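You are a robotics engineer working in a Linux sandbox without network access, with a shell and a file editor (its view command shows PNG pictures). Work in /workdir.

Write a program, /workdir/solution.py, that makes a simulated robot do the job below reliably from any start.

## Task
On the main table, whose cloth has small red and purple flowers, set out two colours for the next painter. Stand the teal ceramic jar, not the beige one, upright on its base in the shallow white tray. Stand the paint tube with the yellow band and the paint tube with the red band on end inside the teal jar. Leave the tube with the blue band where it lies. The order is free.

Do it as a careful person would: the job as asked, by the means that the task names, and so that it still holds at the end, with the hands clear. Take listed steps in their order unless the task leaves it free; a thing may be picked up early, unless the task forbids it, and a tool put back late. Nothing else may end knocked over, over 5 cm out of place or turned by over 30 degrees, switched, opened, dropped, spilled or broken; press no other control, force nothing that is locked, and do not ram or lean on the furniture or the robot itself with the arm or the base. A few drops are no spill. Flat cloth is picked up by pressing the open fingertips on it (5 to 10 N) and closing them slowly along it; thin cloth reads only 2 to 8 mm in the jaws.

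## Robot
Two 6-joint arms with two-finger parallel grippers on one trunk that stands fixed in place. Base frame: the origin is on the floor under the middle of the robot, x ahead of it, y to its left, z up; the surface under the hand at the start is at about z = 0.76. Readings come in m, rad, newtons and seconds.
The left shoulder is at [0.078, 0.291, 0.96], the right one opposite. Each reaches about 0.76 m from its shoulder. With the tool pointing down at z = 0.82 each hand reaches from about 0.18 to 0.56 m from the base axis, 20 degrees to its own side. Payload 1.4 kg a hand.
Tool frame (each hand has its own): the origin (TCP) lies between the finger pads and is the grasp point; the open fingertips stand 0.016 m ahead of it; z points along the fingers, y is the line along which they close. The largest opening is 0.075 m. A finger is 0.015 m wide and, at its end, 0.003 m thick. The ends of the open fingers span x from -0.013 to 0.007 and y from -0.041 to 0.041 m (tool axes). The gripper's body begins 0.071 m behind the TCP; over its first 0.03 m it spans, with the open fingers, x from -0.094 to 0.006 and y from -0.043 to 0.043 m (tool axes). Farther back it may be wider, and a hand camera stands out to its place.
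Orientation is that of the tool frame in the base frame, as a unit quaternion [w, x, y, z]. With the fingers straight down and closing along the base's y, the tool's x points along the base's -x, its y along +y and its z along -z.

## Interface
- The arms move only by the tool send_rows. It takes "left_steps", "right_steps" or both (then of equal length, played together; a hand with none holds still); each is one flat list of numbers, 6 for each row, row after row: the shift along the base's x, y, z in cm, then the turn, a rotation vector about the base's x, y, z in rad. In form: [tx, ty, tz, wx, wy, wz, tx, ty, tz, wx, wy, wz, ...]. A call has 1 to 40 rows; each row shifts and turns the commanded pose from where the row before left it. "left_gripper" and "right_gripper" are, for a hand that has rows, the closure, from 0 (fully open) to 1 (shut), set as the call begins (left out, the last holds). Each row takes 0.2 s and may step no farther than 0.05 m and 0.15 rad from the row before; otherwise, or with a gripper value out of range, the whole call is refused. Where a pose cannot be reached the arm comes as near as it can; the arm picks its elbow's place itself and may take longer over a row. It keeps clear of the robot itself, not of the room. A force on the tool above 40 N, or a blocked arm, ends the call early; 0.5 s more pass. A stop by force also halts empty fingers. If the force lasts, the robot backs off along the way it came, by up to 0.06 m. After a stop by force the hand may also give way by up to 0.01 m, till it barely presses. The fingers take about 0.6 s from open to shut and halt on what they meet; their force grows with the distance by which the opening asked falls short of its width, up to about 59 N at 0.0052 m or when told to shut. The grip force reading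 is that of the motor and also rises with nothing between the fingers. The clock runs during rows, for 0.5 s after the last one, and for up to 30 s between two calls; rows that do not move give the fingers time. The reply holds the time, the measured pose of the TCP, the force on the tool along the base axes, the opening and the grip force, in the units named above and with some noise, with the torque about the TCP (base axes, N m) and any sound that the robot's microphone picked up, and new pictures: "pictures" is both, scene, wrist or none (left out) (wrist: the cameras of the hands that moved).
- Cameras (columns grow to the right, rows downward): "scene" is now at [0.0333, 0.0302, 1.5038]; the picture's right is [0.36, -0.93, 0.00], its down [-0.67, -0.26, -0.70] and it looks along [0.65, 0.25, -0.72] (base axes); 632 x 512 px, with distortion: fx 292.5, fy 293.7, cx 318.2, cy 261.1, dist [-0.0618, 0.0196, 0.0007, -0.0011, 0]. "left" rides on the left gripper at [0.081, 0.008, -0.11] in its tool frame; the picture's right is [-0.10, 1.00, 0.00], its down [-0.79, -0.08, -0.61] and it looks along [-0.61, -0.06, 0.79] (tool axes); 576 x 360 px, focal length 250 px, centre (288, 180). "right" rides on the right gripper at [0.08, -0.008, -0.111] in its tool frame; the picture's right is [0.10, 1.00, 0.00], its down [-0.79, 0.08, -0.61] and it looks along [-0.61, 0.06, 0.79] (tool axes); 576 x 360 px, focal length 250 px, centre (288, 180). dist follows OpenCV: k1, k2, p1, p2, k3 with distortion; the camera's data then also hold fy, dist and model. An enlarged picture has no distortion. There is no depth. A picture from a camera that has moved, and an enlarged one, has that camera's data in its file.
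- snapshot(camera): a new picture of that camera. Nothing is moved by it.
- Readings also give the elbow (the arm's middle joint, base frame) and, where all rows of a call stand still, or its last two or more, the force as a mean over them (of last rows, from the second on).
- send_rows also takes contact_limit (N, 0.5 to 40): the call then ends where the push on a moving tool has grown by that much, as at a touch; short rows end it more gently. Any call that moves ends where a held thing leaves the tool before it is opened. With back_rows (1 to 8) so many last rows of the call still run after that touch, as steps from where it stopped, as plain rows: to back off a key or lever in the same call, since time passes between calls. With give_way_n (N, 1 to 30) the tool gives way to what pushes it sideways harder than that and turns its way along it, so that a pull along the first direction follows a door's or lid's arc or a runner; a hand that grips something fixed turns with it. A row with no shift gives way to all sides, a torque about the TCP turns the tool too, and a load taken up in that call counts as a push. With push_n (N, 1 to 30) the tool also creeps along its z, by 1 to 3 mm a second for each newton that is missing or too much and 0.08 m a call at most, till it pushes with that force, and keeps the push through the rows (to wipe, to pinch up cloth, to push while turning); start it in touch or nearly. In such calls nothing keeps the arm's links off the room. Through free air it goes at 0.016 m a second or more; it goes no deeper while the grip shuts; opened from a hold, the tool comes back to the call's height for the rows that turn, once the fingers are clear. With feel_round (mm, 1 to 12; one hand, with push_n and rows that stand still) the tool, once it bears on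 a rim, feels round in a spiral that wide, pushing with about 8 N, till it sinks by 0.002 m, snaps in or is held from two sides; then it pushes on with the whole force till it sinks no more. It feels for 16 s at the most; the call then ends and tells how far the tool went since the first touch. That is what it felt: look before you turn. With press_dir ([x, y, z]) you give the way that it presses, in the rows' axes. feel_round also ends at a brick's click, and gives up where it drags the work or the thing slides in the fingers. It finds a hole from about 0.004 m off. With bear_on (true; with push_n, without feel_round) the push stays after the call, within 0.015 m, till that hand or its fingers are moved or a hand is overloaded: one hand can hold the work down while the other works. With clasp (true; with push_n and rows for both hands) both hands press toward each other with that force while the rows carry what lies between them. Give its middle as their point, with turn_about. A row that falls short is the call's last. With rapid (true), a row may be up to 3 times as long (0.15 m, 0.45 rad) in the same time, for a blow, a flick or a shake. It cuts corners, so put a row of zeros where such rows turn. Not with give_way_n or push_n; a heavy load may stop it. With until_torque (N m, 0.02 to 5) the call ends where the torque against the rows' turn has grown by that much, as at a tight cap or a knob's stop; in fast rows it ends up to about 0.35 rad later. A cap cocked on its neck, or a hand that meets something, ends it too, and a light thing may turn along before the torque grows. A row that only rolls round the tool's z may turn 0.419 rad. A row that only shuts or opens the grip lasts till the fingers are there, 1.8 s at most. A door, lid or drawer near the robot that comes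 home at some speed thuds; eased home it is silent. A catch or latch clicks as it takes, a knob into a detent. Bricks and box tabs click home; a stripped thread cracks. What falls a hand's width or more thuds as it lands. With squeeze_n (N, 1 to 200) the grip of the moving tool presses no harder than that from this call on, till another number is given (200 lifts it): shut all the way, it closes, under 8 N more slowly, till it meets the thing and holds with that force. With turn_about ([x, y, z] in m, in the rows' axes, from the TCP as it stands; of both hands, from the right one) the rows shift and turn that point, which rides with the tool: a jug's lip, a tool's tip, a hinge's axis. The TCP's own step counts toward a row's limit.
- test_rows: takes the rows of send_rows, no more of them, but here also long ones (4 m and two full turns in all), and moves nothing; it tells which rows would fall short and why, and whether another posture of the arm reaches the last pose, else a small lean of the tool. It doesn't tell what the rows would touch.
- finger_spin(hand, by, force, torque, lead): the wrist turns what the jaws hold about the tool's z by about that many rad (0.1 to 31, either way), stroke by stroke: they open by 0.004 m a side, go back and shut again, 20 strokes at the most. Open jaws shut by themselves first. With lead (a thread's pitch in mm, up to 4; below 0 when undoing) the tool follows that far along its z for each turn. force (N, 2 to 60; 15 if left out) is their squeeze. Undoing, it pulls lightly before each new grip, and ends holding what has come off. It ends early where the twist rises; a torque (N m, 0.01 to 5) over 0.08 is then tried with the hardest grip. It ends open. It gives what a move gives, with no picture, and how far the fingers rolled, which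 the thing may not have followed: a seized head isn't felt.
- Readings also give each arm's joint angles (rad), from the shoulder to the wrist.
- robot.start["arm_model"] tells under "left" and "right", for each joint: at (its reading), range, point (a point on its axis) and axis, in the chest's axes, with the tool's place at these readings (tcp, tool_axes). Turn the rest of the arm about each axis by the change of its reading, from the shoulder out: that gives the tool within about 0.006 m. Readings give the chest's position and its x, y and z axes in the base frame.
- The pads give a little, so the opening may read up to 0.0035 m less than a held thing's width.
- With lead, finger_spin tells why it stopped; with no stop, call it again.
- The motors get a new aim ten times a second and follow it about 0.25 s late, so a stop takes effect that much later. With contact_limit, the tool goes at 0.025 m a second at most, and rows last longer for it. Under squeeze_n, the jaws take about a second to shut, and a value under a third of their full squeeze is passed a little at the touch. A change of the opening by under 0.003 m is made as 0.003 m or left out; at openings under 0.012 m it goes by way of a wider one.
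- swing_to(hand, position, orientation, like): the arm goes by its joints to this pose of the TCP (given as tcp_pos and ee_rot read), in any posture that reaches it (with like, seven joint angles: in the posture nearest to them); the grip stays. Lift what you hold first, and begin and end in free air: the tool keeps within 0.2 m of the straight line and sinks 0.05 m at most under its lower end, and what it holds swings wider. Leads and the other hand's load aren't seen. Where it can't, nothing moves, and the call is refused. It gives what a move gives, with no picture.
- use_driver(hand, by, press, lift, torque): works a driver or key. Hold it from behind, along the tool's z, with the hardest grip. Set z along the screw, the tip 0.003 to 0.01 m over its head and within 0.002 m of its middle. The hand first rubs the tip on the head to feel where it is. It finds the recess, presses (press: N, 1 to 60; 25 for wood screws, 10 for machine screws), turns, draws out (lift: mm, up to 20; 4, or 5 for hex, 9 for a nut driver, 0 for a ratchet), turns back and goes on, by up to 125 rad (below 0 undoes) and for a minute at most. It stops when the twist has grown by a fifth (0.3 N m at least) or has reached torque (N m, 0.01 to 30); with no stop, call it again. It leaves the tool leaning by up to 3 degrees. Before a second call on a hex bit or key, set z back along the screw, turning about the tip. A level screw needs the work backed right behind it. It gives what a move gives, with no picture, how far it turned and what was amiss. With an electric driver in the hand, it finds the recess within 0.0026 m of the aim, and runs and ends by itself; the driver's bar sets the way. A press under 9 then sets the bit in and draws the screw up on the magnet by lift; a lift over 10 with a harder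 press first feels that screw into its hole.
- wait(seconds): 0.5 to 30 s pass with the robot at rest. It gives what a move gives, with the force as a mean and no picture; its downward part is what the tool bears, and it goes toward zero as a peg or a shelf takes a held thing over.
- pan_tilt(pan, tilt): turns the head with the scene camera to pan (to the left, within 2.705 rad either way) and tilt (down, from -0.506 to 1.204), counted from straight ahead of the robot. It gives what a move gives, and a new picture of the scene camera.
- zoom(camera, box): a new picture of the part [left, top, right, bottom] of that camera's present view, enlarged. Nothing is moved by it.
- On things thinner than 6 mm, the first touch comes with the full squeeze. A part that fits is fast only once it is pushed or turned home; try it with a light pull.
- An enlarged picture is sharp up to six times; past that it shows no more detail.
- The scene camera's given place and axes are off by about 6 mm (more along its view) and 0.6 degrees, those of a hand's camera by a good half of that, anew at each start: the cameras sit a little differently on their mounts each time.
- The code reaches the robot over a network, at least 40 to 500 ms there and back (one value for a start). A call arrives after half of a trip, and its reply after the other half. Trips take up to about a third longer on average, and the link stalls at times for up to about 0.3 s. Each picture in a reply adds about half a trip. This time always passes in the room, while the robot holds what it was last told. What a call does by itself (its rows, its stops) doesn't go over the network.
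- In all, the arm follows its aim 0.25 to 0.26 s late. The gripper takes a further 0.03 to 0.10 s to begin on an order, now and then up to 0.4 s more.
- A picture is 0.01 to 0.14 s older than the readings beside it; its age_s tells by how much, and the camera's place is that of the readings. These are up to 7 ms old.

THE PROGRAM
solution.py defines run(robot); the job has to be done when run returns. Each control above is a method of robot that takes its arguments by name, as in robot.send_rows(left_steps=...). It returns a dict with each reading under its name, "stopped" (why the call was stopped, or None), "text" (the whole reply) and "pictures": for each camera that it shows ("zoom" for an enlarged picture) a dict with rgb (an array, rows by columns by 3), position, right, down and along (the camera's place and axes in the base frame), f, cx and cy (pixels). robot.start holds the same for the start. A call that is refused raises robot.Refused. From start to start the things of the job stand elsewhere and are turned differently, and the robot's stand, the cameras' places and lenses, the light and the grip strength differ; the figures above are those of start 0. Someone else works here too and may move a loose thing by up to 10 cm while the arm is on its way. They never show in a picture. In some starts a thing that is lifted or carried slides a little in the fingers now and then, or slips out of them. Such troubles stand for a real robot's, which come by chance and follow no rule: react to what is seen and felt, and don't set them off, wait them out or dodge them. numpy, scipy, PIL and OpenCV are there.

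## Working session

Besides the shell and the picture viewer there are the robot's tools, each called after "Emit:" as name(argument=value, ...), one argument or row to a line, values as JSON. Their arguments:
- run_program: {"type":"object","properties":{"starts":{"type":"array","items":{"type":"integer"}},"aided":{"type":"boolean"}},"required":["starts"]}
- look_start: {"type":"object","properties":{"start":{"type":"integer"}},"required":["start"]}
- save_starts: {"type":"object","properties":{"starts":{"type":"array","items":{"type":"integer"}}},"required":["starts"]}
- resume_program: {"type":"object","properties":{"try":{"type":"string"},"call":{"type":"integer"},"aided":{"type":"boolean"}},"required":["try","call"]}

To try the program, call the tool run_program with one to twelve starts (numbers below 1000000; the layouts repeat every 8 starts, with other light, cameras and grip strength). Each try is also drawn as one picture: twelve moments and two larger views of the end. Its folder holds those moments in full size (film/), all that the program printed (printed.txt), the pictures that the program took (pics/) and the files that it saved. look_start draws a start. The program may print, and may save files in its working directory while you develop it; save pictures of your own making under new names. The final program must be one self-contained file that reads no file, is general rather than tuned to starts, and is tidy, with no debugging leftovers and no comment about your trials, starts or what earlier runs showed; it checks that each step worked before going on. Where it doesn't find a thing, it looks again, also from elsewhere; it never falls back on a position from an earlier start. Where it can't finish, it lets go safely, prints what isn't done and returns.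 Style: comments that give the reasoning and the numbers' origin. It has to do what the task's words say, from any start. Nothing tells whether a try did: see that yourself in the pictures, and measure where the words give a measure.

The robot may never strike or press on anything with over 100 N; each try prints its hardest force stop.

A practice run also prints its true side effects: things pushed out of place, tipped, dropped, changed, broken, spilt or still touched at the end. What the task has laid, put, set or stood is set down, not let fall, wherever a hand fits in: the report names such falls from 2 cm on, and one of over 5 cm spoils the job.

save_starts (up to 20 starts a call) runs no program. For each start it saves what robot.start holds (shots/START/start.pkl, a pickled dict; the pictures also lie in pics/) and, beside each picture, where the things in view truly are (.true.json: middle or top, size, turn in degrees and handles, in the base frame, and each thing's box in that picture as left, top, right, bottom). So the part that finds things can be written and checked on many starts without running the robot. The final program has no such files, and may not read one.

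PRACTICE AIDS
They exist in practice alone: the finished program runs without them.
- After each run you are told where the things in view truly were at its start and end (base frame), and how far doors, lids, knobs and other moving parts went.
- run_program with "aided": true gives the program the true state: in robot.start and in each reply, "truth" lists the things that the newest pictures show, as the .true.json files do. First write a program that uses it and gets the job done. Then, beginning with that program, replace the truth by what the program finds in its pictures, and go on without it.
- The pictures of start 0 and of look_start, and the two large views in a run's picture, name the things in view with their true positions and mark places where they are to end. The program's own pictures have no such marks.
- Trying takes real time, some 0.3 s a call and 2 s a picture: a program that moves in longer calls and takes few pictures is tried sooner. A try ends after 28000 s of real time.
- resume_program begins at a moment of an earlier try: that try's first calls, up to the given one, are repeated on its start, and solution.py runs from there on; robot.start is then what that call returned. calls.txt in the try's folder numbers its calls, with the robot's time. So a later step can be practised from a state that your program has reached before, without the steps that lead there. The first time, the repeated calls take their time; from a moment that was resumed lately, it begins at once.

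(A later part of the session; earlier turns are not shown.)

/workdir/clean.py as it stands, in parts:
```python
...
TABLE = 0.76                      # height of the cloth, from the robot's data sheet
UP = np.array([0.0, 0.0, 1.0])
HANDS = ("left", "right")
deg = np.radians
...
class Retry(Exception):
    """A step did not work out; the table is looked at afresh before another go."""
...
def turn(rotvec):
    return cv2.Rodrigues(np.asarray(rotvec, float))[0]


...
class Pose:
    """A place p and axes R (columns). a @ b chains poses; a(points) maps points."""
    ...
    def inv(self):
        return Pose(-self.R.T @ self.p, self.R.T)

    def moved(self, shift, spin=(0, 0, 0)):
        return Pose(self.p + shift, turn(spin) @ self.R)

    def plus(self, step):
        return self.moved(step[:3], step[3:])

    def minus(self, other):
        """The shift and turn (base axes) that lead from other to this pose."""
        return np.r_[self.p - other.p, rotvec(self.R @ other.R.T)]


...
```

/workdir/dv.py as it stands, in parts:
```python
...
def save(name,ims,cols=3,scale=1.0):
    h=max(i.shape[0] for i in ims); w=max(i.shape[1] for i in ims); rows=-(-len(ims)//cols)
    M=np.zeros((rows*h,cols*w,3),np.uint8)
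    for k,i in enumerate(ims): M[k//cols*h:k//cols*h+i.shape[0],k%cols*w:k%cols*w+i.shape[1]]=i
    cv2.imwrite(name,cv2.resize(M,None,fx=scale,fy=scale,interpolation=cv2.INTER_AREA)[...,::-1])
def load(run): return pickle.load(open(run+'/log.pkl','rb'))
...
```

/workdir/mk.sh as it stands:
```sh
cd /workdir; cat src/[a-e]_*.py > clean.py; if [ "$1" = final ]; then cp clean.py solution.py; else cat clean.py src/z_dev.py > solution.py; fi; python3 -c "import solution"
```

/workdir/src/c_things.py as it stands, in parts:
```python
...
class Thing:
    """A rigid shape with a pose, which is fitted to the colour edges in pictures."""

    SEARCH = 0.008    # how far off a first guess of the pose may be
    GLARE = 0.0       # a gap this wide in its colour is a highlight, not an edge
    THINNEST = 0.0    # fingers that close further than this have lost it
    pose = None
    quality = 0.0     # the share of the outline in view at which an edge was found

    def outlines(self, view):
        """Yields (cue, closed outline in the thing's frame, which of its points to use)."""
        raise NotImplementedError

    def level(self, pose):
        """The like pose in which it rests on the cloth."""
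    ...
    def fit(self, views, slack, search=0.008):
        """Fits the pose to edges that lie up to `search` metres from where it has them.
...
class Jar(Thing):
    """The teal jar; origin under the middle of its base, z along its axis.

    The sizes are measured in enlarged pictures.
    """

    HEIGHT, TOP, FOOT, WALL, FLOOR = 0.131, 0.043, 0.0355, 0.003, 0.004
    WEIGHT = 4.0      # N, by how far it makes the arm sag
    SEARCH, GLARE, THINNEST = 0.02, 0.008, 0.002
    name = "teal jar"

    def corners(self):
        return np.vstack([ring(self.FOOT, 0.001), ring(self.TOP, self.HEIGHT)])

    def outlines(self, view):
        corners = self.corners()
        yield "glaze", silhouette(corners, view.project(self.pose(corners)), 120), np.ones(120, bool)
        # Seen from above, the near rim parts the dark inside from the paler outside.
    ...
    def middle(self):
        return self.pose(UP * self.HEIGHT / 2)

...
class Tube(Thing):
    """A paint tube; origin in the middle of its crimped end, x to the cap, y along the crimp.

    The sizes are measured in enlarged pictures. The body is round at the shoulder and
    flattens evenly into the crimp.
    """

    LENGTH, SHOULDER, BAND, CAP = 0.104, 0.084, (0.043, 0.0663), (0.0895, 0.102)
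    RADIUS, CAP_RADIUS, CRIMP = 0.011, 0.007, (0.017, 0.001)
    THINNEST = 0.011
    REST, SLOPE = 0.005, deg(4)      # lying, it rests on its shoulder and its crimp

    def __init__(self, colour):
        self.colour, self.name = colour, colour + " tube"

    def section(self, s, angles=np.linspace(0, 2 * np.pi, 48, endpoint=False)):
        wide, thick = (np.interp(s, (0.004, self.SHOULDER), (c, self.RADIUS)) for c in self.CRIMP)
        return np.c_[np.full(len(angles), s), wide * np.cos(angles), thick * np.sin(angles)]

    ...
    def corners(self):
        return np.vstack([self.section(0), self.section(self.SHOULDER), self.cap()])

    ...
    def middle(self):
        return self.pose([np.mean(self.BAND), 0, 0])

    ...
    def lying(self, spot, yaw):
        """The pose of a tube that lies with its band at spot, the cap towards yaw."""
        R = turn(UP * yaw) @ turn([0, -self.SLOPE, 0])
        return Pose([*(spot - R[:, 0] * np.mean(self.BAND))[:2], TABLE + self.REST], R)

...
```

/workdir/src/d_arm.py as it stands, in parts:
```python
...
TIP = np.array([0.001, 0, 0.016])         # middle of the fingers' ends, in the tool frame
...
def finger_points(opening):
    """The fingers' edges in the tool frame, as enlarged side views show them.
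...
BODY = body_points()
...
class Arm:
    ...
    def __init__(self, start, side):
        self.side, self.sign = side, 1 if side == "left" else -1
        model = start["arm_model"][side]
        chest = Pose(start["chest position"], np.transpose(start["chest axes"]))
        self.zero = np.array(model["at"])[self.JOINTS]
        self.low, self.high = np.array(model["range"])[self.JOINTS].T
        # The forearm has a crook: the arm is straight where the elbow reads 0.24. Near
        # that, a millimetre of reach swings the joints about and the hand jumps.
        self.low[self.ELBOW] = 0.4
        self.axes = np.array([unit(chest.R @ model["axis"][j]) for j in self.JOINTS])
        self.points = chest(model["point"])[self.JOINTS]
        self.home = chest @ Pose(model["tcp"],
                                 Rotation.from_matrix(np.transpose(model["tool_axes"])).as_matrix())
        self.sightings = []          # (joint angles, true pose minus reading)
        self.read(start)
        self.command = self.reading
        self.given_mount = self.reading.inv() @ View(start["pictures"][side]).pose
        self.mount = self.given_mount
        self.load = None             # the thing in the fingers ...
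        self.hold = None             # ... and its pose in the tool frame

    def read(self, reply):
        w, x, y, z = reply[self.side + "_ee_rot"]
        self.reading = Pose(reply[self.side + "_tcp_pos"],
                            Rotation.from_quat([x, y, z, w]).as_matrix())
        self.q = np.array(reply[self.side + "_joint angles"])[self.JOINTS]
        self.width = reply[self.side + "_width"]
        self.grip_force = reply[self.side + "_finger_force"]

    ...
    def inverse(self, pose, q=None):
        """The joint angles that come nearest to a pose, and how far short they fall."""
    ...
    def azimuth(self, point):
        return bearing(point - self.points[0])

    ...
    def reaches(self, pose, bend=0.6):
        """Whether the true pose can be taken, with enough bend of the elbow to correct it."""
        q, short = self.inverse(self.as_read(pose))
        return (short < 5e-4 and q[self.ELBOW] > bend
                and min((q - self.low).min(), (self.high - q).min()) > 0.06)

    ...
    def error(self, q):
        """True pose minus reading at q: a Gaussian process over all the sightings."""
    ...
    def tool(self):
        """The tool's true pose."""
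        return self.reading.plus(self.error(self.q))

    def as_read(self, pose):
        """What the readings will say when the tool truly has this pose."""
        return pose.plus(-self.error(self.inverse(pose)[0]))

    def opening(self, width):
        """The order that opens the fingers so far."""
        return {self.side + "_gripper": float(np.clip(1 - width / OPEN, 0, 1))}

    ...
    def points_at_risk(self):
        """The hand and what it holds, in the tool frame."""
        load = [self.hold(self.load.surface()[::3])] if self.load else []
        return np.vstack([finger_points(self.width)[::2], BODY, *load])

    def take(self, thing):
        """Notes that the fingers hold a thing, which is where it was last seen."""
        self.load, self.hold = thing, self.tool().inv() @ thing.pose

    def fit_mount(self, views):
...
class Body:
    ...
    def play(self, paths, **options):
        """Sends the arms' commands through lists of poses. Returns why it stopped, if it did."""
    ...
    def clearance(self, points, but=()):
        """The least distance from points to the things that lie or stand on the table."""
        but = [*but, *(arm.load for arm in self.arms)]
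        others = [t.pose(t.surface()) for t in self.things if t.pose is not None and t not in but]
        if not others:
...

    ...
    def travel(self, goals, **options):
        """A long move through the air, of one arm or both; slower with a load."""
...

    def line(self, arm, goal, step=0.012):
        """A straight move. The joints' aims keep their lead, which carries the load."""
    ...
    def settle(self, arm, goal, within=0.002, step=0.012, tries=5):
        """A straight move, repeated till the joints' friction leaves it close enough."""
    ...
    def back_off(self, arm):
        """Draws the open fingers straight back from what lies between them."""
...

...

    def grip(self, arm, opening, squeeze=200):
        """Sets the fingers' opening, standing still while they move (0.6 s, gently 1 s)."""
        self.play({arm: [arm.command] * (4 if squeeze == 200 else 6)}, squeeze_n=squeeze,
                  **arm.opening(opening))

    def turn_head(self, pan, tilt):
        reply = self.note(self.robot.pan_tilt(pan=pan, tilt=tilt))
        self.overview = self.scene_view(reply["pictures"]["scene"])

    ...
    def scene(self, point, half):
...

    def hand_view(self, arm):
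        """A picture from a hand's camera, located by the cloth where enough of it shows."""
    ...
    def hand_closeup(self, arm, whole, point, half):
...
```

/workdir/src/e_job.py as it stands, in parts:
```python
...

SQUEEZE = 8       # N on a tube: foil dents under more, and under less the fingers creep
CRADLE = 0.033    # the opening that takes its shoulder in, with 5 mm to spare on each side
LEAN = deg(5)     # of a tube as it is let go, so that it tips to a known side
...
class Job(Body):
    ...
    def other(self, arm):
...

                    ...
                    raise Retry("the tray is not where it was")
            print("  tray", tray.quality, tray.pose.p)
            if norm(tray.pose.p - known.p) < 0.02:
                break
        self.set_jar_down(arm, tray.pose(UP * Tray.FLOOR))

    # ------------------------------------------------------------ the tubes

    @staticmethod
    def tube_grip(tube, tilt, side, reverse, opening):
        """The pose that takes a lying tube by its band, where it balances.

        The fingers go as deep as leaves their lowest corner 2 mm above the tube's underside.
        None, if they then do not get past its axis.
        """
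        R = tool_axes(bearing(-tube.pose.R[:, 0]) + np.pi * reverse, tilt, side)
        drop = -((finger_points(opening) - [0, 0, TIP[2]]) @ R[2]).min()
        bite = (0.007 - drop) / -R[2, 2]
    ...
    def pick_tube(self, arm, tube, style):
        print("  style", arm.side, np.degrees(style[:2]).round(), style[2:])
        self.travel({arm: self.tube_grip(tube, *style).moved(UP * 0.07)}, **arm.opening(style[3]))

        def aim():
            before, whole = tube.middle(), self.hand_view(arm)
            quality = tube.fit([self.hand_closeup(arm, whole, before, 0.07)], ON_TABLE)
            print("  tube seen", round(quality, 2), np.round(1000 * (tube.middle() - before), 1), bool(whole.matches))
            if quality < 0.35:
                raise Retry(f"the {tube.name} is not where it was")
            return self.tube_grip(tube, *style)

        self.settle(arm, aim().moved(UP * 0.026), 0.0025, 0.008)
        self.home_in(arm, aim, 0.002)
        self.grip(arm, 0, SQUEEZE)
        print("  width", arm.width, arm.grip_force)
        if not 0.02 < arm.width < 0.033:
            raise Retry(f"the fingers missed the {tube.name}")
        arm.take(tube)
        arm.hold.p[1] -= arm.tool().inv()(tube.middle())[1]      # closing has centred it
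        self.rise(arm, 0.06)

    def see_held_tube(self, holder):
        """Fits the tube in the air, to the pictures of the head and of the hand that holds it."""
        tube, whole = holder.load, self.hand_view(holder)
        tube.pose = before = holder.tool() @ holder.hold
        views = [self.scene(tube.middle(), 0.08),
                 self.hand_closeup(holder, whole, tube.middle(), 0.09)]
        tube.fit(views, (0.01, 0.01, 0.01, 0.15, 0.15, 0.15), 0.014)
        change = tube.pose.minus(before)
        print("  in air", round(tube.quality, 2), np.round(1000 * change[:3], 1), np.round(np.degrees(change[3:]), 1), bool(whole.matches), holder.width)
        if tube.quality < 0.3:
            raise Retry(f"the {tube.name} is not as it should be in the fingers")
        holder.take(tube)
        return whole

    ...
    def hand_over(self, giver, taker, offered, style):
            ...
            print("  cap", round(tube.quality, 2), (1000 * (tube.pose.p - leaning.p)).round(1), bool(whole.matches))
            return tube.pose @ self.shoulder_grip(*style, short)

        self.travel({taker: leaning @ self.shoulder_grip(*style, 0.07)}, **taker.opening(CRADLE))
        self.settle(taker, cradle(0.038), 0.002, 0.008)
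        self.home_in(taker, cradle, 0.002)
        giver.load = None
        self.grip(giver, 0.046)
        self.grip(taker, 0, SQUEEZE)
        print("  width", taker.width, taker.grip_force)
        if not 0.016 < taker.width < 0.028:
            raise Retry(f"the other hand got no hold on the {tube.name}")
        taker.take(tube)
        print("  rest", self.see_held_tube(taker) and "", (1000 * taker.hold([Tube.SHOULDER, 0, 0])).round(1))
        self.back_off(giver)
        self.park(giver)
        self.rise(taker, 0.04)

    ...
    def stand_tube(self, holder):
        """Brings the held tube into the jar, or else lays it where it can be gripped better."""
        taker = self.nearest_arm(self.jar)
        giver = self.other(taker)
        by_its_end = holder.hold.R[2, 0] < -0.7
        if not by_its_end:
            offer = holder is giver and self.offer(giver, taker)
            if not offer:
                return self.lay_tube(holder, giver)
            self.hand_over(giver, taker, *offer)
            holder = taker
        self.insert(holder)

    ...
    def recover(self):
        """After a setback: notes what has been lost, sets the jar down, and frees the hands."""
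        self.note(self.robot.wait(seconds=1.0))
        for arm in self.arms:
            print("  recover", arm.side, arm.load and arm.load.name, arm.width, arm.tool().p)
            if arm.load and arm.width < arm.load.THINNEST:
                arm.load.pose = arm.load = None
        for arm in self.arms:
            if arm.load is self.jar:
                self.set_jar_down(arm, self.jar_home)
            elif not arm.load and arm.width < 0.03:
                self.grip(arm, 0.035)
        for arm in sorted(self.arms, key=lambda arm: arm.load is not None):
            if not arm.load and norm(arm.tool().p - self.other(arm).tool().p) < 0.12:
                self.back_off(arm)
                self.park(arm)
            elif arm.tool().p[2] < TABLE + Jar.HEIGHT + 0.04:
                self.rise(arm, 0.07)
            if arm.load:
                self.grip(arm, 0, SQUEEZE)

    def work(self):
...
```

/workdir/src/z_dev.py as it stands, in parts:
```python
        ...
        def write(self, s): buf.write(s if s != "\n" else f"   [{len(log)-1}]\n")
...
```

View /workdir/m.png

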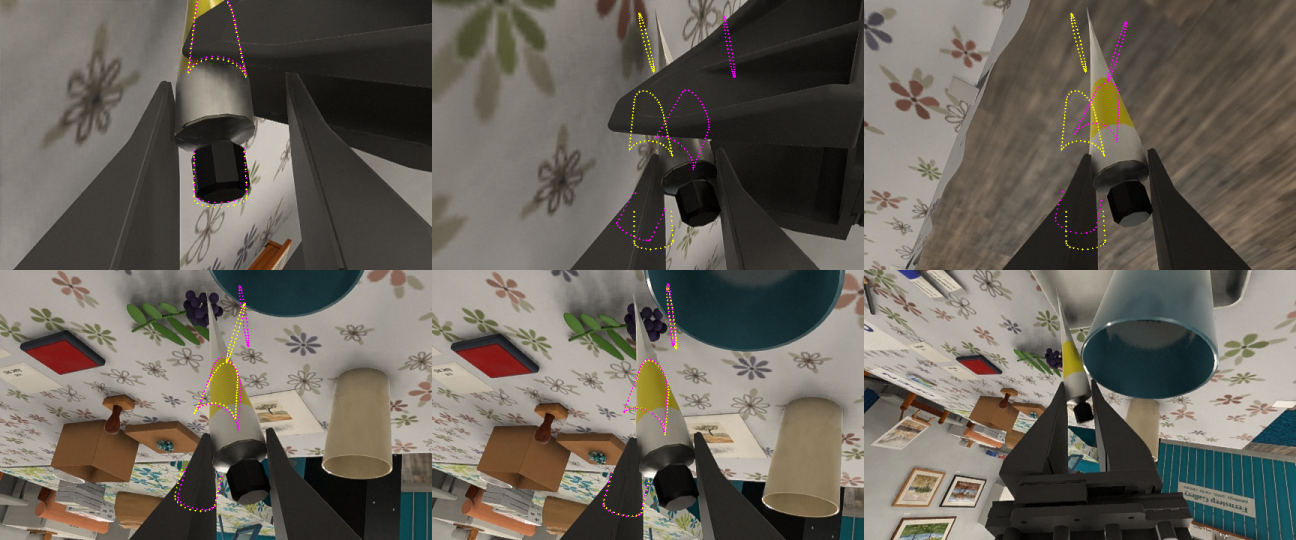

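```bash
cd /workdir && python3 - <<'E'
def sub(p, pairs):
    s=open(p).read()
    for a,b in pairs:
        assert s.count(a)==1,(p,a,s.count(a))
        s=s.replace(a,b)
    open(p,'w').write(s)
def between(p,a,b,new):
    s=open(p).read(); i=s.index(a); j=s.index(b,i); open(p,'w').write(s[:i]+new+s[j:])
sub('src/d_arm.py',[
("""        return pose.plus(-self.error(self.inverse(pose)[0]))
""","""        q = self.inverse(pose)[0]
        q = self.inverse(pose.plus(-self.error(q)), q)[0]      # the errors go by the read angles
        return pose.plus(-self.error(q))
"""),
("""        self.hold = None             # ... and its pose in the tool frame
""","""        self.hold = None             # ... its pose in the tool frame ...
        self.sure = False            # ... and whether that can be relied on
"""),
("""        self.load, self.hold = thing, self.tool().inv() @ thing.pose
""","""        self.load, self.hold, self.sure = thing, self.tool().inv() @ thing.pose, True

    def off_middle(self, tube):
        \"\"\"How far a tube's axis passes from the middle between the pads, along their line.\"\"\"
        pose = self.tool().inv() @ tube.pose
        return pose([pose.inv()(TIP)[0], 0, 0])[1]

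    def holds(self):
        \"\"\"Whether the fingers press on something other than each other.\"\"\"
        return self.width > 0.002 and self.grip_force > 0.8
"""),
])
between('src/d_arm.py',"    def grip(self","    def turn_head",'''    def grip(self, arm, opening):
        """Sets the fingers' opening, standing still while they move (1.1 s at the worst)."""
        self.play({arm: [arm.command] * 3}, **arm.opening(opening))

    def pinch(self, arm, tube, widest):
        """Closes on a tube by half millimetres, till it is held with 4.5 to 9 N.

        Foil caves in at about 12 N, and jaws that are told to shut pass any set limit at the
        touch. A set opening is safe: the force grows by only 4 N a millimetre.
        """
        for width in np.arange(widest, widest - 0.01, -0.0005):
            self.grip(arm, width + 0.0035)      # a change of under 3 mm is not made as asked
            self.grip(arm, width)
            if arm.grip_force > 4.5:
                print("  pinch", width.round(4), arm.width, arm.grip_force)
                arm.take(tube)
                arm.hold.p[1] -= arm.off_middle(tube)      # closing has centred it
                return
        raise Retry(f"the fingers got no hold on the {tube.name}")

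''')
sub('src/c_things.py',[
("    THINNEST = 0.0    # fingers that close further than this have lost it\n",""),
("    SEARCH, GLARE, THINNEST = 0.02, 0.008, 0.002\n","    SEARCH, GLARE = 0.02, 0.008\n"),
("    THINNEST = 0.011\n",""),
])
p='src/e_job.py'
sub(p,[
("SQUEEZE = 8       # N on a tube: foil dents under more, and under less the fingers creep\n",""),
("""        self.grip(arm, 0, SQUEEZE)
        print("  width", arm.width, arm.grip_force)
        if not 0.02 < arm.width < 0.033:
            raise Retry(f"the fingers missed the {tube.name}")
        arm.take(tube)
        arm.hold.p[1] -= arm.tool().inv()(tube.middle())[1]      # closing has centred it
""","""        self.pinch(arm, tube, 0.03)      # the band is 28 mm wide at its far edge
"""),
("""        self.grip(taker, 0, SQUEEZE)
        print("  width", taker.width, taker.grip_force)
        if not 0.016 < taker.width < 0.028:
            raise Retry(f"the other hand got no hold on the {tube.name}")
        taker.take(tube)
        print("  rest", self.see_held_tube(taker) and "", (1000 * taker.hold([Tube.SHOULDER, 0, 0])).round(1))
""","""        self.pinch(taker, tube, 2 * Tube.RADIUS + 0.003)
"""),
("""        by_its_end = holder.hold.R[2, 0] < -0.7
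        if not by_its_end:
""","""        if not holder.sure:
            return self.lay_tube(holder, giver)
        by_its_end = holder.hold.R[2, 0] < -0.7
        if not by_its_end:
"""),
("""            if arm.load and arm.width < arm.load.THINNEST:
""","""            if arm.load and not arm.holds():
"""),
("""            if arm.load:
                self.grip(arm, 0, SQUEEZE)
""",""),
])
between(p,"    def see_held_tube","    @staticmethod\n    def shoulder_grip",'''    def see_held_tube(self, arm):
        """Fits the tube in the air, to the pictures of the head and of the hand that holds it."""
        tube, whole = arm.load, self.hand_view(arm)
        tube.pose = before = arm.tool() @ arm.hold
        views = [self.scene(tube.middle(), 0.08), self.hand_closeup(arm, whole, tube.middle(), 0.09)]
        found = [(0.0, before)]
        # It may have slid along its axis, or swung about the line between the pads.
        for swing, slide in itertools.product(deg([0, -20, 20]), (0, -0.012, 0.012)):
            pivot = Pose(TIP) @ Pose(R=turn([0, swing, 0])) @ Pose(-TIP)
            tube.pose = arm.tool() @ pivot @ arm.hold @ Pose([slide, 0, 0])
            tube.fit(views, (0.01, 0.01, 0.01, 0.15, 0.15, 0.15), 0.012)
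            if abs(arm.off_middle(tube)) < 0.005:
                found.append((tube.quality, tube.pose))
                if tube.quality > 0.6:
                    break
        quality, tube.pose = max(found, key=lambda f: f[0])
        change = tube.pose.minus(before)
        print("  in air", round(quality, 2), len(found), np.round(1000 * change[:3], 1), np.round(np.degrees(change[3:]), 1), bool(whole.matches), arm.width, arm.grip_force, (1000 * arm.off_middle(tube)).round(1))
        if quality < 0.45:
            arm.sure = False
            raise Retry(f"the {tube.name} is not as it should be in the fingers")
        arm.take(tube)
        return whole

    def lay_tube(self, arm, picker):
        """Lays the held tube on the free cloth before the robot, pointing away from picker.

        Held by its end it has to go down aslant and on edge, or the hand would meet the table.
        """
        tube, hand = arm.load, np.vstack([finger_points(0.04), BODY])
        spots = [np.array([x, y, 0]) for y in (-0.04, 0.04, -0.12, 0.12) for x in (0.39, 0.43)]
        for (slope, roll), swing, spot in itertools.product(
                deg([(0, 0), (8, 0), (-8, 0), (16, 90), (16, -90), (30, 90), (30, -90)]),
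                deg([0, 30, -30, 60, -60, 90, -90, 135, -135, 180]), spots):
            pose = (tube.lying(spot, picker.azimuth(spot) + np.pi + swing)
                    @ Pose(R=turn([0, -slope, 0]) @ turn([roll, 0, 0])))
            pose = pose.moved(UP * (TABLE + 0.002 - pose(tube.corners())[:, 2].min()))
            goal = pose @ arm.hold.inv()
            if (goal(hand)[:, 2].min() > TABLE and arm.reaches(goal)
                    and arm.reaches(goal.moved(UP * 0.06))
                    and self.clearance(goal(arm.points_at_risk())) > 0.025):
                break
        else:
            raise Retry(f"there is no room to lay the {tube.name} down")
        print("  lay", np.degrees([slope, roll, swing]).round(), spot)
        self.travel({arm: goal.moved(UP * 0.06)})
        self.hand_view(arm)
        self.settle(arm, goal, 0.003, step=0.008, tries=3)
        tube.pose, arm.load = pose, None
        self.grip(arm, 0.04)
        self.back_off(arm)

''')
E
bash mk.sh
```

```text
(no output)
```

Emit:
run_program(
  starts=[8,14,3,13],
)

```text
start 8: the program ran to its end; ended at 425 s after 272 calls; force stops 0; side effects: none; picture: runs/057_start8/film.png
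truly, at the start (base frame, m): brush jar middle [0.78, 0.16, 0.825], turned 90.0 degrees; white paint tray top [0.58, 0.16, 0.763], turned 90.0 degrees; lemon yellow paint tube middle [0.518, -0.05, 0.771], turned -174.0 degrees; brush jar top [0.78, 0.16, 0.764], turned 90.0 degrees; cadmium red paint tube middle [0.518, -0.1, 0.771], turned 178.0 degrees; ultramarine paint tube middle [0.518, -0.15, 0.771], turned 170.0 degrees; paint tray middle [0.58, 0.16, 0.772], turned 90.0 degrees; drawing pencil middle [0.52, -0.34, 0.764], turned 110.0 degrees
truly, at the end (base frame, m): brush jar middle [0.591, 0.157, 0.829], turned 87.0 degrees; white paint tray top [0.58, 0.16, 0.763], turned 90.0 degrees; lemon yellow paint tube middle [0.592, 0.166, 0.812], turned 88.0 degrees; brush jar top [0.591, 0.157, 0.768], turned 87.0 degrees; cadmium red paint tube middle [0.605, 0.152, 0.819], turned 39.0 degrees; drawing pencil middle [0.52, -0.34, 0.764], turned 110.0 degrees; paper sign middle [0.54, -0.64, 0.76], its own corners [[0.658, -0.501, 0.76], [0.448, -0.483, 0.76], [0.422, -0.779, 0.76], [0.632, -0.797, 0.76]], 100% lying open
Done: the teal jar stands in the tray, with both tubes in it.   [271]

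start 14: the program ran to its end; ended at 1064 s after 747 calls; force stops 0; side effects: table tube broken; table tube broken; table tube is still touched; picture: runs/057_start14/film.png
truly, at the start (base frame, m): brush jar middle [0.78, 0.16, 0.825], turned 90.0 degrees; white paint tray top [0.58, 0.16, 0.763], turned 90.0 degrees; lemon yellow paint tube middle [0.518, -0.05, 0.771], turned -174.0 degrees; cadmium red paint tube middle [0.518, -0.1, 0.771], turned 178.0 degrees; ultramarine paint tube middle [0.518, -0.149, 0.771], turned 170.0 degrees; drawing pencil middle [0.52, -0.34, 0.764], turned 110.0 degrees; paint tray middle [0.58, 0.16, 0.772], turned 90.0 degrees
truly, at the end (base frame, m): brush jar middle [0.587, 0.161, 0.829], turned 89.0 degrees; white paint tray top [0.58, 0.16, 0.763], turned 90.0 degrees; lemon yellow paint tube middle [0.599, 0.174, 0.815], turned 37.0 degrees; brush jar top [0.587, 0.161, 0.768], turned 89.0 degrees; cadmium red paint tube middle [0.406, -0.027, 0.77], turned 124.0 degrees; ultramarine paint tube middle [0.518, -0.149, 0.771], turned 170.0 degrees; paint tray middle [0.58, 0.16, 0.772], turned 90.0 degrees; silk flower sprig middle [0.72, -0.05, 0.78], turned 100.0 degrees; red ink pad middle [0.74, -0.28, 0.767], turned 90.0 degrees
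Setback: a move ended early (stopped in row 3 (left hand): the held thing left the tool; the commanded pose is now the measured one)   [195]
Setback: the yellow tube is not as it should be in the fingers   [205]
Setback: the red tube is not as it should be in the fingers   [321]
Setback: a move ended early (out of reach)   [409]
Setback: the fingers got no hold on the red tube   [491]
Setback: the red tube is not as it should be in the fingers   [575]
Setback: a move ended early (stopped in row 8 (right hand): the held thing left the tool; the commanded pose is now the measured one)   [666]
Setback: the fingers got no hold on the red tube   [747]
Not done   [747]

start 3: the program ran to its end; ended at 883 s after 582 calls; force stops 0; side effects: table tube broken; picture: runs/057_start3/film.png
truly, at the start (base frame, m): brush jar middle [0.78, 0.16, 0.825], turned 90.0 degrees; white paint tray top [0.58, 0.16, 0.763], turned 90.0 degrees; lemon yellow paint tube middle [0.518, -0.05, 0.771], turned -174.0 degrees; cadmium red paint tube middle [0.518, -0.1, 0.771], turned 178.0 degrees; ultramarine paint tube middle [0.518, -0.149, 0.771], turned 170.0 degrees; paint tray middle [0.58, 0.16, 0.772], turned 90.0 degrees; drawing pencil middle [0.52, -0.34, 0.764], turned 110.0 degrees
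truly, at the end (base frame, m): brush jar middle [0.596, 0.157, 0.829], turned 76.0 degrees; white paint tray top [0.58, 0.16, 0.763], turned 90.0 degrees; lemon yellow paint tube middle [0.388, -0.039, 0.768], turned -148.0 degrees; brush jar top [0.596, 0.157, 0.768], turned 76.0 degrees; cadmium red paint tube middle [0.518, -0.1, 0.771], turned 178.0 degrees; ultramarine paint tube middle [0.518, -0.149, 0.771], turned 170.0 degrees; drawing pencil middle [0.52, -0.34, 0.764], turned 110.0 degrees; paint tray middle [0.58, 0.16, 0.772], turned 90.0 degrees; silk flower sprig middle [0.72, -0.05, 0.78], turned 100.0 degrees; red ink pad middle [0.74, -0.28, 0.767], turned 90.0 degrees
Setback: a move ended early (stopped in row 8 (right hand): the held thing left the tool; the commanded pose is now the measured one)   [100]
Setback: the yellow tube is not as it should be in the fingers   [162]
Setback: the fingers got no hold on the yellow tube   [273]
Setback: a move ended early (stopped in row 5 (right hand): the held thing left the tool; the commanded pose is now the measured one)   [354]
Setback: the yellow tube is not as it should be in the fingers   [422]
Setback: the fingers got no hold on the yellow tube   [497]
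Setback: the yellow tube is not as it should be in the fingers   [569]
Not done   [582]

start 13: the program ran to its end; ended at 558 s after 398 calls; force stops 0; side effects: table tube broken; picture: runs/057_start13/film.png
truly, at the start (base frame, m): brush jar middle [0.78, 0.21, 0.825], turned 90.0 degrees; white paint tray top [0.58, 0.21, 0.763], turned 90.0 degrees; lemon yellow paint tube middle [0.518, 0.0, 0.771], turned -174.0 degrees; cadmium red paint tube middle [0.518, -0.05, 0.771], turned 178.0 degrees; ultramarine paint tube middle [0.518, -0.1, 0.771], turned 170.0 degrees; paint tray middle [0.58, 0.21, 0.772], turned 90.0 degrees; drawing pencil middle [0.52, -0.29, 0.764], turned 110.0 degrees
truly, at the end (base frame, m): brush jar middle [0.588, 0.209, 0.829], turned 87.0 degrees; white paint tray top [0.58, 0.21, 0.763], turned 90.0 degrees; lemon yellow paint tube middle [0.59, 0.226, 0.815], turned 88.0 degrees; cadmium red paint tube middle [0.591, 0.206, 0.817], turned 77.0 degrees; drawing pencil middle [0.52, -0.29, 0.764], turned 110.0 degrees; paper sign middle [0.54, -0.59, 0.76], its own corners [[0.658, -0.451, 0.76], [0.448, -0.433, 0.76], [0.422, -0.729, 0.76], [0.632, -0.747, 0.76]], 100% lying open
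Setback: a move ended early (stopped in row 7 (left hand): the held thing left the tool; the commanded pose is now the measured one)   [137]
Done: the teal jar stands in the tray, with both tubes in it.   [397]
```

```bash
cd /workdir && for n in 13 3 14 8; do echo "== $n"; grep -E "pinch|in air|Setback|recover|lay" runs/057_start$n/out.txt | grep -v "None" | cut -c1-125 | head -$([ $n = 8 ] && echo 16 || echo 24); done
```

```text
== 13
  pinch 0.025 0.0259 4.8   [90]
  in air 0.77 2 [ 3.   1.7 -2.1] [-2.3  2.8  3.7] True 0.0259 4.1 1.6   [95]
  in air 0.76 2 [0.2 0.2 0. ] [-0.3  0.1  0.3] True 0.0259 4.4 1.7   [99]
  pinch 0.0215 0.0224 4.7   [134]
Setback: a move ended early (stopped in row 7 (left hand): the held thing left the tool; the commanded pose is now the measur
  recover left yellow tube 0.0214 [0.3637 0.0152 0.8517]   [138]
  pinch 0.0245 0.0254 5.4   [180]
  in air 0.7 2 [ 4.9  0.2 -6.1] [-1.6  0.7  3.2] True 0.0254 4.9 1.3   [186]
  in air 0.73 2 [ 0.1 -0.   0.1] [-0.2 -0.   0.1] True 0.0254 4.9 1.3   [190]
  pinch 0.0175 0.0182 5.1   [239]
  in air 0.66 2 [ 1.4 -2.1 -5. ] [-3.   6.4 -0.5] True 0.0182 4.5 0.4   [245]
  in air 0.68 2 [-6.6 -2.2 -2.8] [-0.9  5.2 -0.9] True 0.0182 4.4 0.1   [250]
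  in air 0.61 2 [ 2.3  1.4 -0.6] [ 1.3 -1.2 -0.2] True 0.0182 4.5 -0.2   [254]
  pinch 0.0265 0.0274 4.7   [301]
  in air 0.85 2 [-0.2  1.8  0.8] [-0.7  0.8  1. ] True 0.0274 4.7 0.8   [307]
  in air 0.8 2 [0.1 0.4 0.2] [-0.1  0.2  0.3] True 0.0274 4.8 1.0   [313]
  in air 0.82 2 [-0.5 -0.9  0.5] [ 0.6 -1.5 -1.4] True 0.0275 4.9 0.6   [318]
  pinch 0.0225 0.0218 8.7   [360]
  in air 0.86 2 [ 0.6 -3.  -0.7] [-2.7  1.5 -1. ] True 0.0218 9.2 -0.6   [366]
  in air 0.77 2 [-2.3  0.4 -1.4] [ 1.1  3.  -0.1] True 0.0218 9.6 -0.9   [371]
  in air 0.7 2 [-1.2 -0.1  0. ] [ 0.1  0.4 -2.4] True 0.0218 9.2 -0.9   [375]
== 3
  pinch 0.027 0.0274 4.8   [78]
  in air 0.79 2 [ 2.3  0.3 -0.3] [-2.1 -0.3  1.7] True 0.0272 4.1 0.9   [84]
  in air 0.78 2 [-0.7 -1.   0.6] [ 0.7 -1.6 -1.6] True 0.0272 3.7 0.4   [90]
Setback: a move ended early (stopped in row 8 (right hand): the held thing left the tool; the commanded pose is now the measu
  recover right yellow tube 0.0272 [ 0.3809 -0.0065  0.7993]   [101]
  in air 0.8 2 [ 0.2 -1.   0.4] [-0.8 -0.1 -0.6] True 0.0272 3.3 0.5   [115]
  in air 0.79 2 [1.5 0.7 1.6] [-2.4 -0.2  1.9] True 0.0272 3.5 1.1   [120]
  pinch 0.0215 0.0198 5.7   [156]
  in air 0.18 3 [-4.3 13.4  9.9] [-35.9  25.4  31.5] True 0.0212 0.2 2.0   [162]
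Setback: the yellow tube is not as it should be in the fingers   [162]
  recover left yellow tube 0.0212 [0.3689 0.0169 0.8465]   [163]
  pinch 0.026 0.0266 5.4   [198]
  in air 0.7 2 [ 3.7 -0.7 -7.2] [-0.1  1.4  1.5] True 0.0266 5.0 1.0   [204]
  in air 0.67 2 [-1.3  0.2  0.6] [ 1.3  0.1 -0.8] True 0.0266 5.2 0.6   [210]
Setback: the fingers got no hold on the yellow tube   [273]
  pinch 0.02 0.0207 5.0   [335]
  in air 0.47 7 [ 10.4  -2.8 -14.4] [-6.   1.   4.7] True 0.0207 5.4 2.6   [340]
  in air 0.59 9 [ 3.4 -4.4 -4.7] [-2.  -3.7 -1.5] True 0.0203 2.9 2.1   [346]
Setback: a move ended early (stopped in row 5 (right hand): the held thing left the tool; the commanded pose is now the measu
  recover right yellow tube 0.0198 [ 0.3807 -0.012   0.8158]   [355]
  pinch 0.0215 0.0203 7.8   [417]
  in air 0.0 10 [0. 0. 0.] [0. 0. 0.] True 0.0225 0.0 -0.0   [422]
Setback: the yellow tube is not as it should be in the fingers   [422]
  recover right yellow tube 0.0225 [ 0.387  -0.0109  0.831 ]   [423]
== 14
  pinch 0.027 0.0262 8.7   [94]
  in air 0.79 2 [ 0.8  1.7 -0.4] [-1.1  1.4  1.6] True 0.0262 8.7 1.2   [99]
  in air 0.77 2 [-0.1  0.   0. ] [ 0.3 -0.2 -0.2] True 0.0262 9.2 1.2   [105]
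  in air 0.78 2 [ 1.  -0.6  2.1] [-2.  -2.2  0.1] True 0.0262 8.6 1.3   [111]
  pinch 0.0165 0.0172 4.6   [172]
  in air 0.71 2 [ 8.1 -9.7  2. ] [-8.6 -1.  -2.5] True 0.0172 5.0 -2.5   [178]
  in air 0.57 7 [-4.6 -1.3 -2.7] [-2.5  4.6 -0.2] True 0.017 4.4 0.4   [183]
  in air 0.56 10 [0.4 0.2 1.7] [ 1.8 -2.6 -0.6] True 0.017 4.2 -2.8   [188]
Setback: a move ended early (stopped in row 3 (left hand): the held thing left the tool; the commanded pose is now the measur
  recover left yellow tube 0.0166 [0.5877 0.1574 0.8767]   [196]
  in air 0.11 9 [-23.   -0.4  30.4] [-5.1 22.8 -9.6] False 0.0163 0.0 -0.7   [205]
Setback: the yellow tube is not as it should be in the fingers   [205]
  recover left yellow tube 0.0163 [0.252  0.4714 0.9997]   [206]
  pinch 0.027 0.0274 5.2   [244]
  in air 0.83 2 [1.  0.9 1.2] [-1.1 -1.4  0.6] True 0.0274 4.4 0.8   [250]
  in air 0.82 2 [0.2 0.1 0.1] [ 0.1 -0.2  0.1] True 0.0274 4.5 0.9   [256]
  pinch 0.0165 0.0136 56.9   [315]
  in air 0.17 2 [-11.9  -5.6  29.2] [-14.9 -18.4 -19.7] True 0.017 0.0 1.1   [321]
Setback: the red tube is not as it should be in the fingers   [321]
  recover left red tube 0.017 [0.366  0.017  0.8486]   [322]
  pinch 0.0245 0.0238 8.6   [387]
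  in air 0.54 10 [ -6.8  13.7 -31.3] [17.2 20.4  5.6] True 0.0238 7.9 1.6   [392]
  in air 0.45 9 [-1.5 -3.   2.1] [ 0.2 -2.9 -3.2] True 0.0238 8.7 0.5   [398]
Setback: a move ended early (out of reach)   [409]
== 8
  pinch 0.027 0.0259 7.9   [75]
  in air 0.78 2 [0.4 1.7 0.7] [-0.8 -0.   0.8] True 0.0259 7.5 1.1   [81]
  in air 0.79 2 [ 0.4 -0.  -0.2] [-0.3 -0.1  0.2] True 0.0259 7.2 1.2   [87]
  in air 0.79 2 [ 0.2  0.1 -0.1] [-0.3  0.1  0.3] True 0.0259 7.1 1.3   [91]
  pinch 0.0225 0.0214 9.5   [120]
  in air 0.81 2 [ 1.8 -4.8  1.2] [-5.5  2.  -1.2] True 0.0214 9.0 0.1   [126]
  in air 0.75 2 [-2.7  0.4 -1.3] [ 1.   3.3 -0.7] True 0.0214 9.0 -0.0   [130]
  in air 0.74 2 [-1.   0.  -0.1] [ 0.4  0.4 -2.5] True 0.0214 9.3 -0.2   [134]
  pinch 0.027 0.0275 5.3   [178]
  in air 0.84 2 [-0.8  1.6  1.2] [ 0.4  0.  -0.3] True 0.0275 5.0 0.7   [184]
  in air 0.84 2 [-0.1 -0.3 -0.1] [-0.2 -0.1 -0.2] True 0.0275 4.7 0.6   [190]
  in air 0.85 2 [ 0.7 -0.5  1.4] [-1.3 -1.5  0. ] True 0.0275 5.4 0.6   [194]
  pinch 0.0215 0.0221 4.9   [233]
  in air 0.84 2 [ 2.7 -4.5 -0.6] [-1.9 -0.1 -1.2] True 0.0221 4.7 -0.2   [239]
  in air 0.75 2 [-2.3  0.6 -1.4] [ 1.2  2.8 -0.3] True 0.0221 4.3 -0.6   [244]
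  in air 0.75 2 [-1.7 -0.3  0.4] [-0.2  0.3 -3.7] True 0.0221 4.2 -0.6   [248]
```

```bash
cd /workdir && cat > probes.py <<'E'
from dv import *
import sys
run=sys.argv[1]; L=load(run); line=[]
for i,(n,kw,r) in enumerate(L):
    if i>int(sys.argv[2]): break
    for s in HANDS:
        if s+'_gripper' in kw and len(kw[s+'_steps'])==18:
            w=(1-kw[s+'_gripper'])*75
            if line and (line[-1][0]!=s or i-line[-1][1]>1): print(line[0][:2],*[l[2] for l in line if l[2]]); line=[]
            closing=line and w<line[-1][3]
            line.append((s,i,f"{w:.1f}:{r[s+'_width']*1000:.1f}/{r[s+'_finger_force']}" if closing or r[s+'_finger_force']>0.8 else '',w))
if line: print(line[0][:2],*[l[2] for l in line if l[2]])
E
for a in "13 360" "14 316" "3 275" "8 240"; do set -- $a; echo == $1; python3 probes.py runs/057_start$1 $2 | awk 'NF>3'; done
```

```text
== 13
('right', 69) 30.0:30.1/0.1 29.5:29.0/0.1 29.0:29.0/0.0 28.5:28.0/0.1 28.0:28.0/0.1 27.5:28.0/0.9 27.0:27.5/2.7 26.5:27.4/4.3 26.0:26.2/1.6 25.5:25.9/3.8 25.0:25.9/4.8
('left', 119) 25.0:25.3/0.2 24.5:24.2/0.1 24.0:24.3/0.2 23.5:23.4/0.1 23.0:23.4/0.6 22.5:22.7/1.4 22.0:22.6/3.2 21.5:22.4/4.7
('right', 157) 30.0:29.9/0.0 29.5:29.9/0.0 29.0:29.0/0.0 28.5:29.0/0.1 28.0:27.8/0.0 27.5:27.8/0.1 27.0:26.9/0.0 26.5:26.9/0.1 26.0:25.9/1.7 25.5:25.8/3.3 25.0:25.4/3.8 24.5:25.4/5.4
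('left', 208) 25.0:24.6/0.0 24.5:24.6/0.4 24.0:23.7/0.0 23.5:23.7/0.2 23.0:22.7/0.1 22.5:22.7/0.1 22.0:21.9/0.2 21.5:21.9/0.2 21.0:21.0/0.2 20.5:20.0/0.2 20.0:20.2/0.1 19.5:19.0/0.7 19.0:19.2/0.4 18.5:18.6/2.3 18.0:18.4/4.0 17.5:18.2/5.1
('right', 286) 30.0:30.6/0.2 29.5:29.4/0.0 29.0:29.4/0.1 28.5:28.5/0.0 28.0:27.5/1.3 27.5:27.8/1.0 27.0:27.5/4.2 26.5:27.4/4.7
('left', 349) 25.0:24.6/0.1 24.5:24.6/0.1 24.0:23.7/0.1 23.5:23.7/0.0 23.0:22.9/0.5 22.5:21.8/8.7
== 14
('right', 81) 30.0:30.0/0.0 29.5:29.0/0.0 29.0:29.0/0.0 28.5:28.0/0.0 28.0:28.0/0.0 27.5:27.4/2.0 27.0:26.2/8.7
('left', 137) 25.0:25.3/0.1 24.5:24.2/0.4 24.0:24.4/0.2 23.5:23.4/0.3 23.0:23.5/0.6 22.5:22.8/1.2 22.0:22.6/4.0 21.5:21.4/0.6 21.0:21.5/0.1 20.5:20.6/0.1 20.0:19.6/0.2 19.5:19.7/0.1 19.0:18.7/0.1 18.5:18.8/0.2 18.0:17.8/0.1 17.5:17.9/0.0 17.0:17.3/2.3 16.5:17.2/4.6
('right', 231) 30.0:30.1/0.1 29.5:29.2/0.0 29.0:29.2/0.0 28.5:28.2/0.3 28.0:28.2/0.0 27.5:27.7/2.4 27.0:27.4/5.2
('left', 280) 25.0:25.4/0.2 24.5:24.5/0.0 24.0:24.5/0.1 23.5:23.6/0.1 23.0:22.7/1.2 22.5:22.8/0.3 22.0:22.4/3.5 21.5:22.0/0.5 21.0:21.0/0.1 20.5:20.2/0.5 20.0:20.2/0.1 19.5:19.2/0.8 19.0:19.2/0.1 18.5:18.2/0.2 18.0:18.2/0.1 17.5:17.8/1.6 17.0:17.5/4.1 16.5:13.6/56.9
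== 3
('right', 65) 30.0:30.1/0.0 29.5:29.0/0.1 29.0:29.0/0.0 28.5:28.1/0.2 28.0:28.1/0.6 27.5:27.5/3.4 27.0:27.4/4.8
('left', 141) 25.0:24.8/0.1 24.5:24.8/0.0 24.0:23.9/0.2 23.5:23.2/1.2 23.0:23.2/1.5 22.5:22.9/2.3 22.0:22.5/4.4 21.5:19.8/5.7
('right', 181) 30.0:30.1/0.1 29.5:29.2/0.1 29.0:29.2/0.0 28.5:28.3/0.1 28.0:28.3/0.1 27.5:27.2/0.3 27.0:27.2/0.6 26.5:26.8/3.6 26.0:26.6/5.4
('left', 234) 25.0:25.4/0.2 24.5:24.3/0.2 24.0:24.5/0.0 23.5:23.4/0.3 23.0:23.6/0.5 22.5:22.5/0.2 22.0:21.6/0.1 21.5:21.6/0.3 21.0:20.7/0.1 20.5:20.7/0.0 20.0:19.6/0.3 19.5:19.8/0.5 19.0:18.7/0.5 18.5:18.9/0.3 18.0:17.8/0.0 17.5:17.8/0.4 17.0:17.1/0.8 16.5:16.6/2.4 16.0:15.8/2.2 15.5:15.5/0.3
== 8
('right', 62) 30.0:30.1/0.1 29.5:29.1/0.0 29.0:29.1/0.1 28.5:29.1/0.0 28.0:28.2/0.3 27.5:27.5/2.5 27.0:25.9/7.9
('left', 109) 25.0:24.6/0.2 24.5:25.0/0.3 24.0:23.7/0.4 23.5:24.0/0.5 23.0:23.0/0.2 22.5:21.4/9.5
('right', 165) 30.0:30.1/0.1 29.5:29.1/0.2 29.0:29.1/0.2 28.5:29.1/0.1 28.0:28.2/0.3 27.5:27.5/3.2 27.0:27.5/5.3
('left', 218) 25.0:25.3/0.1 24.5:24.6/0.0 24.0:24.6/0.4 23.5:23.7/0.7 23.0:22.7/0.8 22.5:22.7/0.7 22.0:22.4/3.2 21.5:22.1/4.9
```

```bash
cd /workdir && python3 - <<'E'
from dv import *
for run,s,a,b in (('057_start14','left',146,154),('057_start14','left',290,296),('057_start14','left',310,316),('057_start3','left',151,157),('057_start14','right',89,95),('057_start8','left',115,121),('057_start13','right',79,91)):
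    L=load('runs/'+run)
    print(run,*[f"{(1-L[i][1][s+'_gripper'])*75:.1f}:{L[i][2][s+'_width']*1000:.1f}/{L[i][2][s+'_finger_force']}({L[i][2]['t']-L[i-1][2]['t']:.1f}s)" for i in range(a,b) if s+'_gripper' in L[i][1]])
E
```

```text
057_start14 23.0:23.5/0.6(1.3s) 26.0:26.5/0.2(1.2s) 22.5:22.8/1.2(6.0s) 25.5:25.8/0.0(1.2s) 22.0:22.6/4.0(1.2s) 25.0:25.4/0.1(1.3s) 21.5:21.4/0.6(1.1s) 24.5:24.5/0.0(1.2s)
057_start14 26.0:25.8/0.3(1.2s) 22.5:22.8/0.3(1.3s) 25.5:25.8/0.2(1.2s) 22.0:22.4/3.5(1.2s) 25.0:25.4/0.3(1.3s) 21.5:22.0/0.5(1.5s)
057_start14 21.0:21.4/0.2(1.2s) 17.5:17.8/1.6(1.2s) 20.5:20.8/0.3(1.3s) 17.0:17.5/4.1(1.2s) 20.0:20.5/0.2(1.2s) 16.5:13.6/56.9(1.5s)
057_start3 26.0:26.5/0.4(1.3s) 22.5:22.9/2.3(1.3s) 25.5:25.7/0.2(1.3s) 22.0:22.5/4.4(1.3s) 25.0:25.6/0.1(1.3s) 21.5:19.8/5.7(1.2s)
057_start14 31.5:31.0/0.1(1.2s) 28.0:28.0/0.0(1.2s) 31.0:31.0/0.1(1.3s) 27.5:27.4/2.0(1.7s) 30.5:30.4/0.1(1.2s) 27.0:26.2/8.7(1.3s)
057_start8 27.0:26.9/0.0(1.2s) 23.5:24.0/0.5(1.2s) 26.5:26.9/0.4(1.3s) 23.0:23.0/0.2(1.3s) 26.0:25.9/0.1(1.2s) 22.5:21.4/9.5(1.3s)
057_start13 31.0:31.0/0.0(1.1s) 27.5:28.0/0.9(1.2s) 30.5:31.0/0.1(1.2s) 27.0:27.5/2.7(1.2s) 30.0:30.6/0.1(1.2s) 26.5:27.4/4.3(1.4s) 29.5:30.2/0.2(1.1s) 26.0:26.2/1.6(1.7s) 29.0:29.1/0.0(1.2s) 25.5:25.9/3.8(1.2s) 28.5:29.0/0.0(1.2s) 25.0:25.9/4.8(1.2s)
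```

```bash
cd /workdir && cat > solution.py <<'E'
import numpy as np
def run(robot):
    z=[0]*6
    def g(w,n,**k):
        r=robot.send_rows(right_steps=z*n,right_gripper=min(1,1-w/75),**k); return r['right_width']*1000,r['right_finger_force']
    top=29
    for k in range(30):
        for w in np.arange(top,14,-0.5):
            g(w+3.5,2,squeeze_n=200); a,f=g(w,3)
            if f>1.0: break
        top=w+1
        b,h=g(0,5,squeeze_n=8)
        print(f"{a:.1f}/{f}>{b:.1f}/{h}",end=' | ')
        g(35,3)
E
```

```text
(no output)
```

Emit:
resume_program(
  try="047_start14",
  call=62,
)

```text
start 14: the program ran to its end; ended at 452 s after 272 calls; force stops 0; side effects: table tube broken; picture: runs/058_start14/film.png
truly, at the start (base frame, m): brush jar middle [0.78, 0.16, 0.825], turned 90.0 degrees; white paint tray top [0.58, 0.16, 0.763], turned 90.0 degrees; lemon yellow paint tube middle [0.518, -0.05, 0.771], turned -174.0 degrees; cadmium red paint tube middle [0.518, -0.1, 0.771], turned 178.0 degrees; ultramarine paint tube middle [0.518, -0.149, 0.771], turned 170.0 degrees; drawing pencil middle [0.52, -0.34, 0.764], turned 110.0 degrees; paint tray middle [0.58, 0.16, 0.772], turned 90.0 degrees
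truly, at the end (base frame, m): brush jar middle [0.59, 0.158, 0.829], turned 85.0 degrees; white paint tray top [0.58, 0.16, 0.763], turned 90.0 degrees; lemon yellow paint tube middle [0.515, -0.051, 0.772], turned -175.0 degrees; brush jar top [0.59, 0.158, 0.768], turned 85.0 degrees; cadmium red paint tube middle [0.518, -0.1, 0.771], turned 178.0 degrees; ultramarine paint tube middle [0.518, -0.149, 0.771], turned 170.0 degrees; silk flower sprig middle [0.72, -0.05, 0.78], turned 100.0 degrees; paint tray middle [0.58, 0.16, 0.772], turned 90.0 degrees; red ink pad middle [0.74, -0.28, 0.767], turned 90.0 degrees; price card middle [0.68, -0.44, 0.76], turned 90.0 degrees; sold stamp middle [0.88, -0.3, 0.796], turned 90.0 degrees
27.6/3.5>25.1/10.5 | 25.7/3.5>24.5/4.3 | 24.8/1.7>23.8/5.5 | 24.2/3.3>23.4/5.5 | 23.8/1.2>22.8/4.8 | 23.2/1.3>22.3/5.5 | 22.6/1.8>21.8/6.4 | 22.3/2.2>21.6/6.3 | 22.0/2.1>21.4/6.3 | 21.7/2.1>21.2/6.3 | 21.5/2.7>21.0/6.5 | 21.4/1.9>20.8/6.7 | 21.2/1.9>20.6/6.9 | 21.0/1.9>20.5/7.0 | 20.9/1.5>20.4/7.3 | 20.6/2.2>20.3/6.9 | 20.6/2.7>20.2/6.7 | 20.6/1.8>20.2/5.6 | 20.5/1.9>20.2/6.9 | 20.5/1.8>20.0/6.9 | 20.4/1.9>20.0/7.1 | 20.4/2.1>19.9/7.4 | 20.3/2.1>19.9/6.8 | 20.3/1.4>19.9/8.0 | 20.3/2.1>19.9/7.3 | 20.2/1.5>19.8/6.5 | 20.2/2.8>19.8/7.2 | 20.2/2.2>19.8/7.0 | 20.2/2.1>19.8/7.5 | 20.2/2.4>19.8/7.5 |
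```

```bash
cd /workdir && cat > solution.py <<'E'
import numpy as np
def run(robot):
    z=[0]*6; rng=np.random.default_rng(1)
    def g(w,n,**k):
        r=robot.send_rows(right_steps=z*n,right_gripper=min(1,1-w/75),**k); return r['right_width']*1000,r['right_finger_force']
    a=29.5; rows=[]
    for k in range(110):
        w=a-rng.uniform(0.3,0.7); up=rng.uniform(3.5,7)
        o,_=g(w+up,2); b,f=g(w,2); rows.append((o,w,b,f,a))
        print(f"{o-w:.1f} {w:.1f}>{b:.1f}/{f}",end=' | ')
        a=b+(1.0 if f>6.5 else 0)
    g(35,3); np.save('rows.npy',rows)
E
```

```text
(no output)
```

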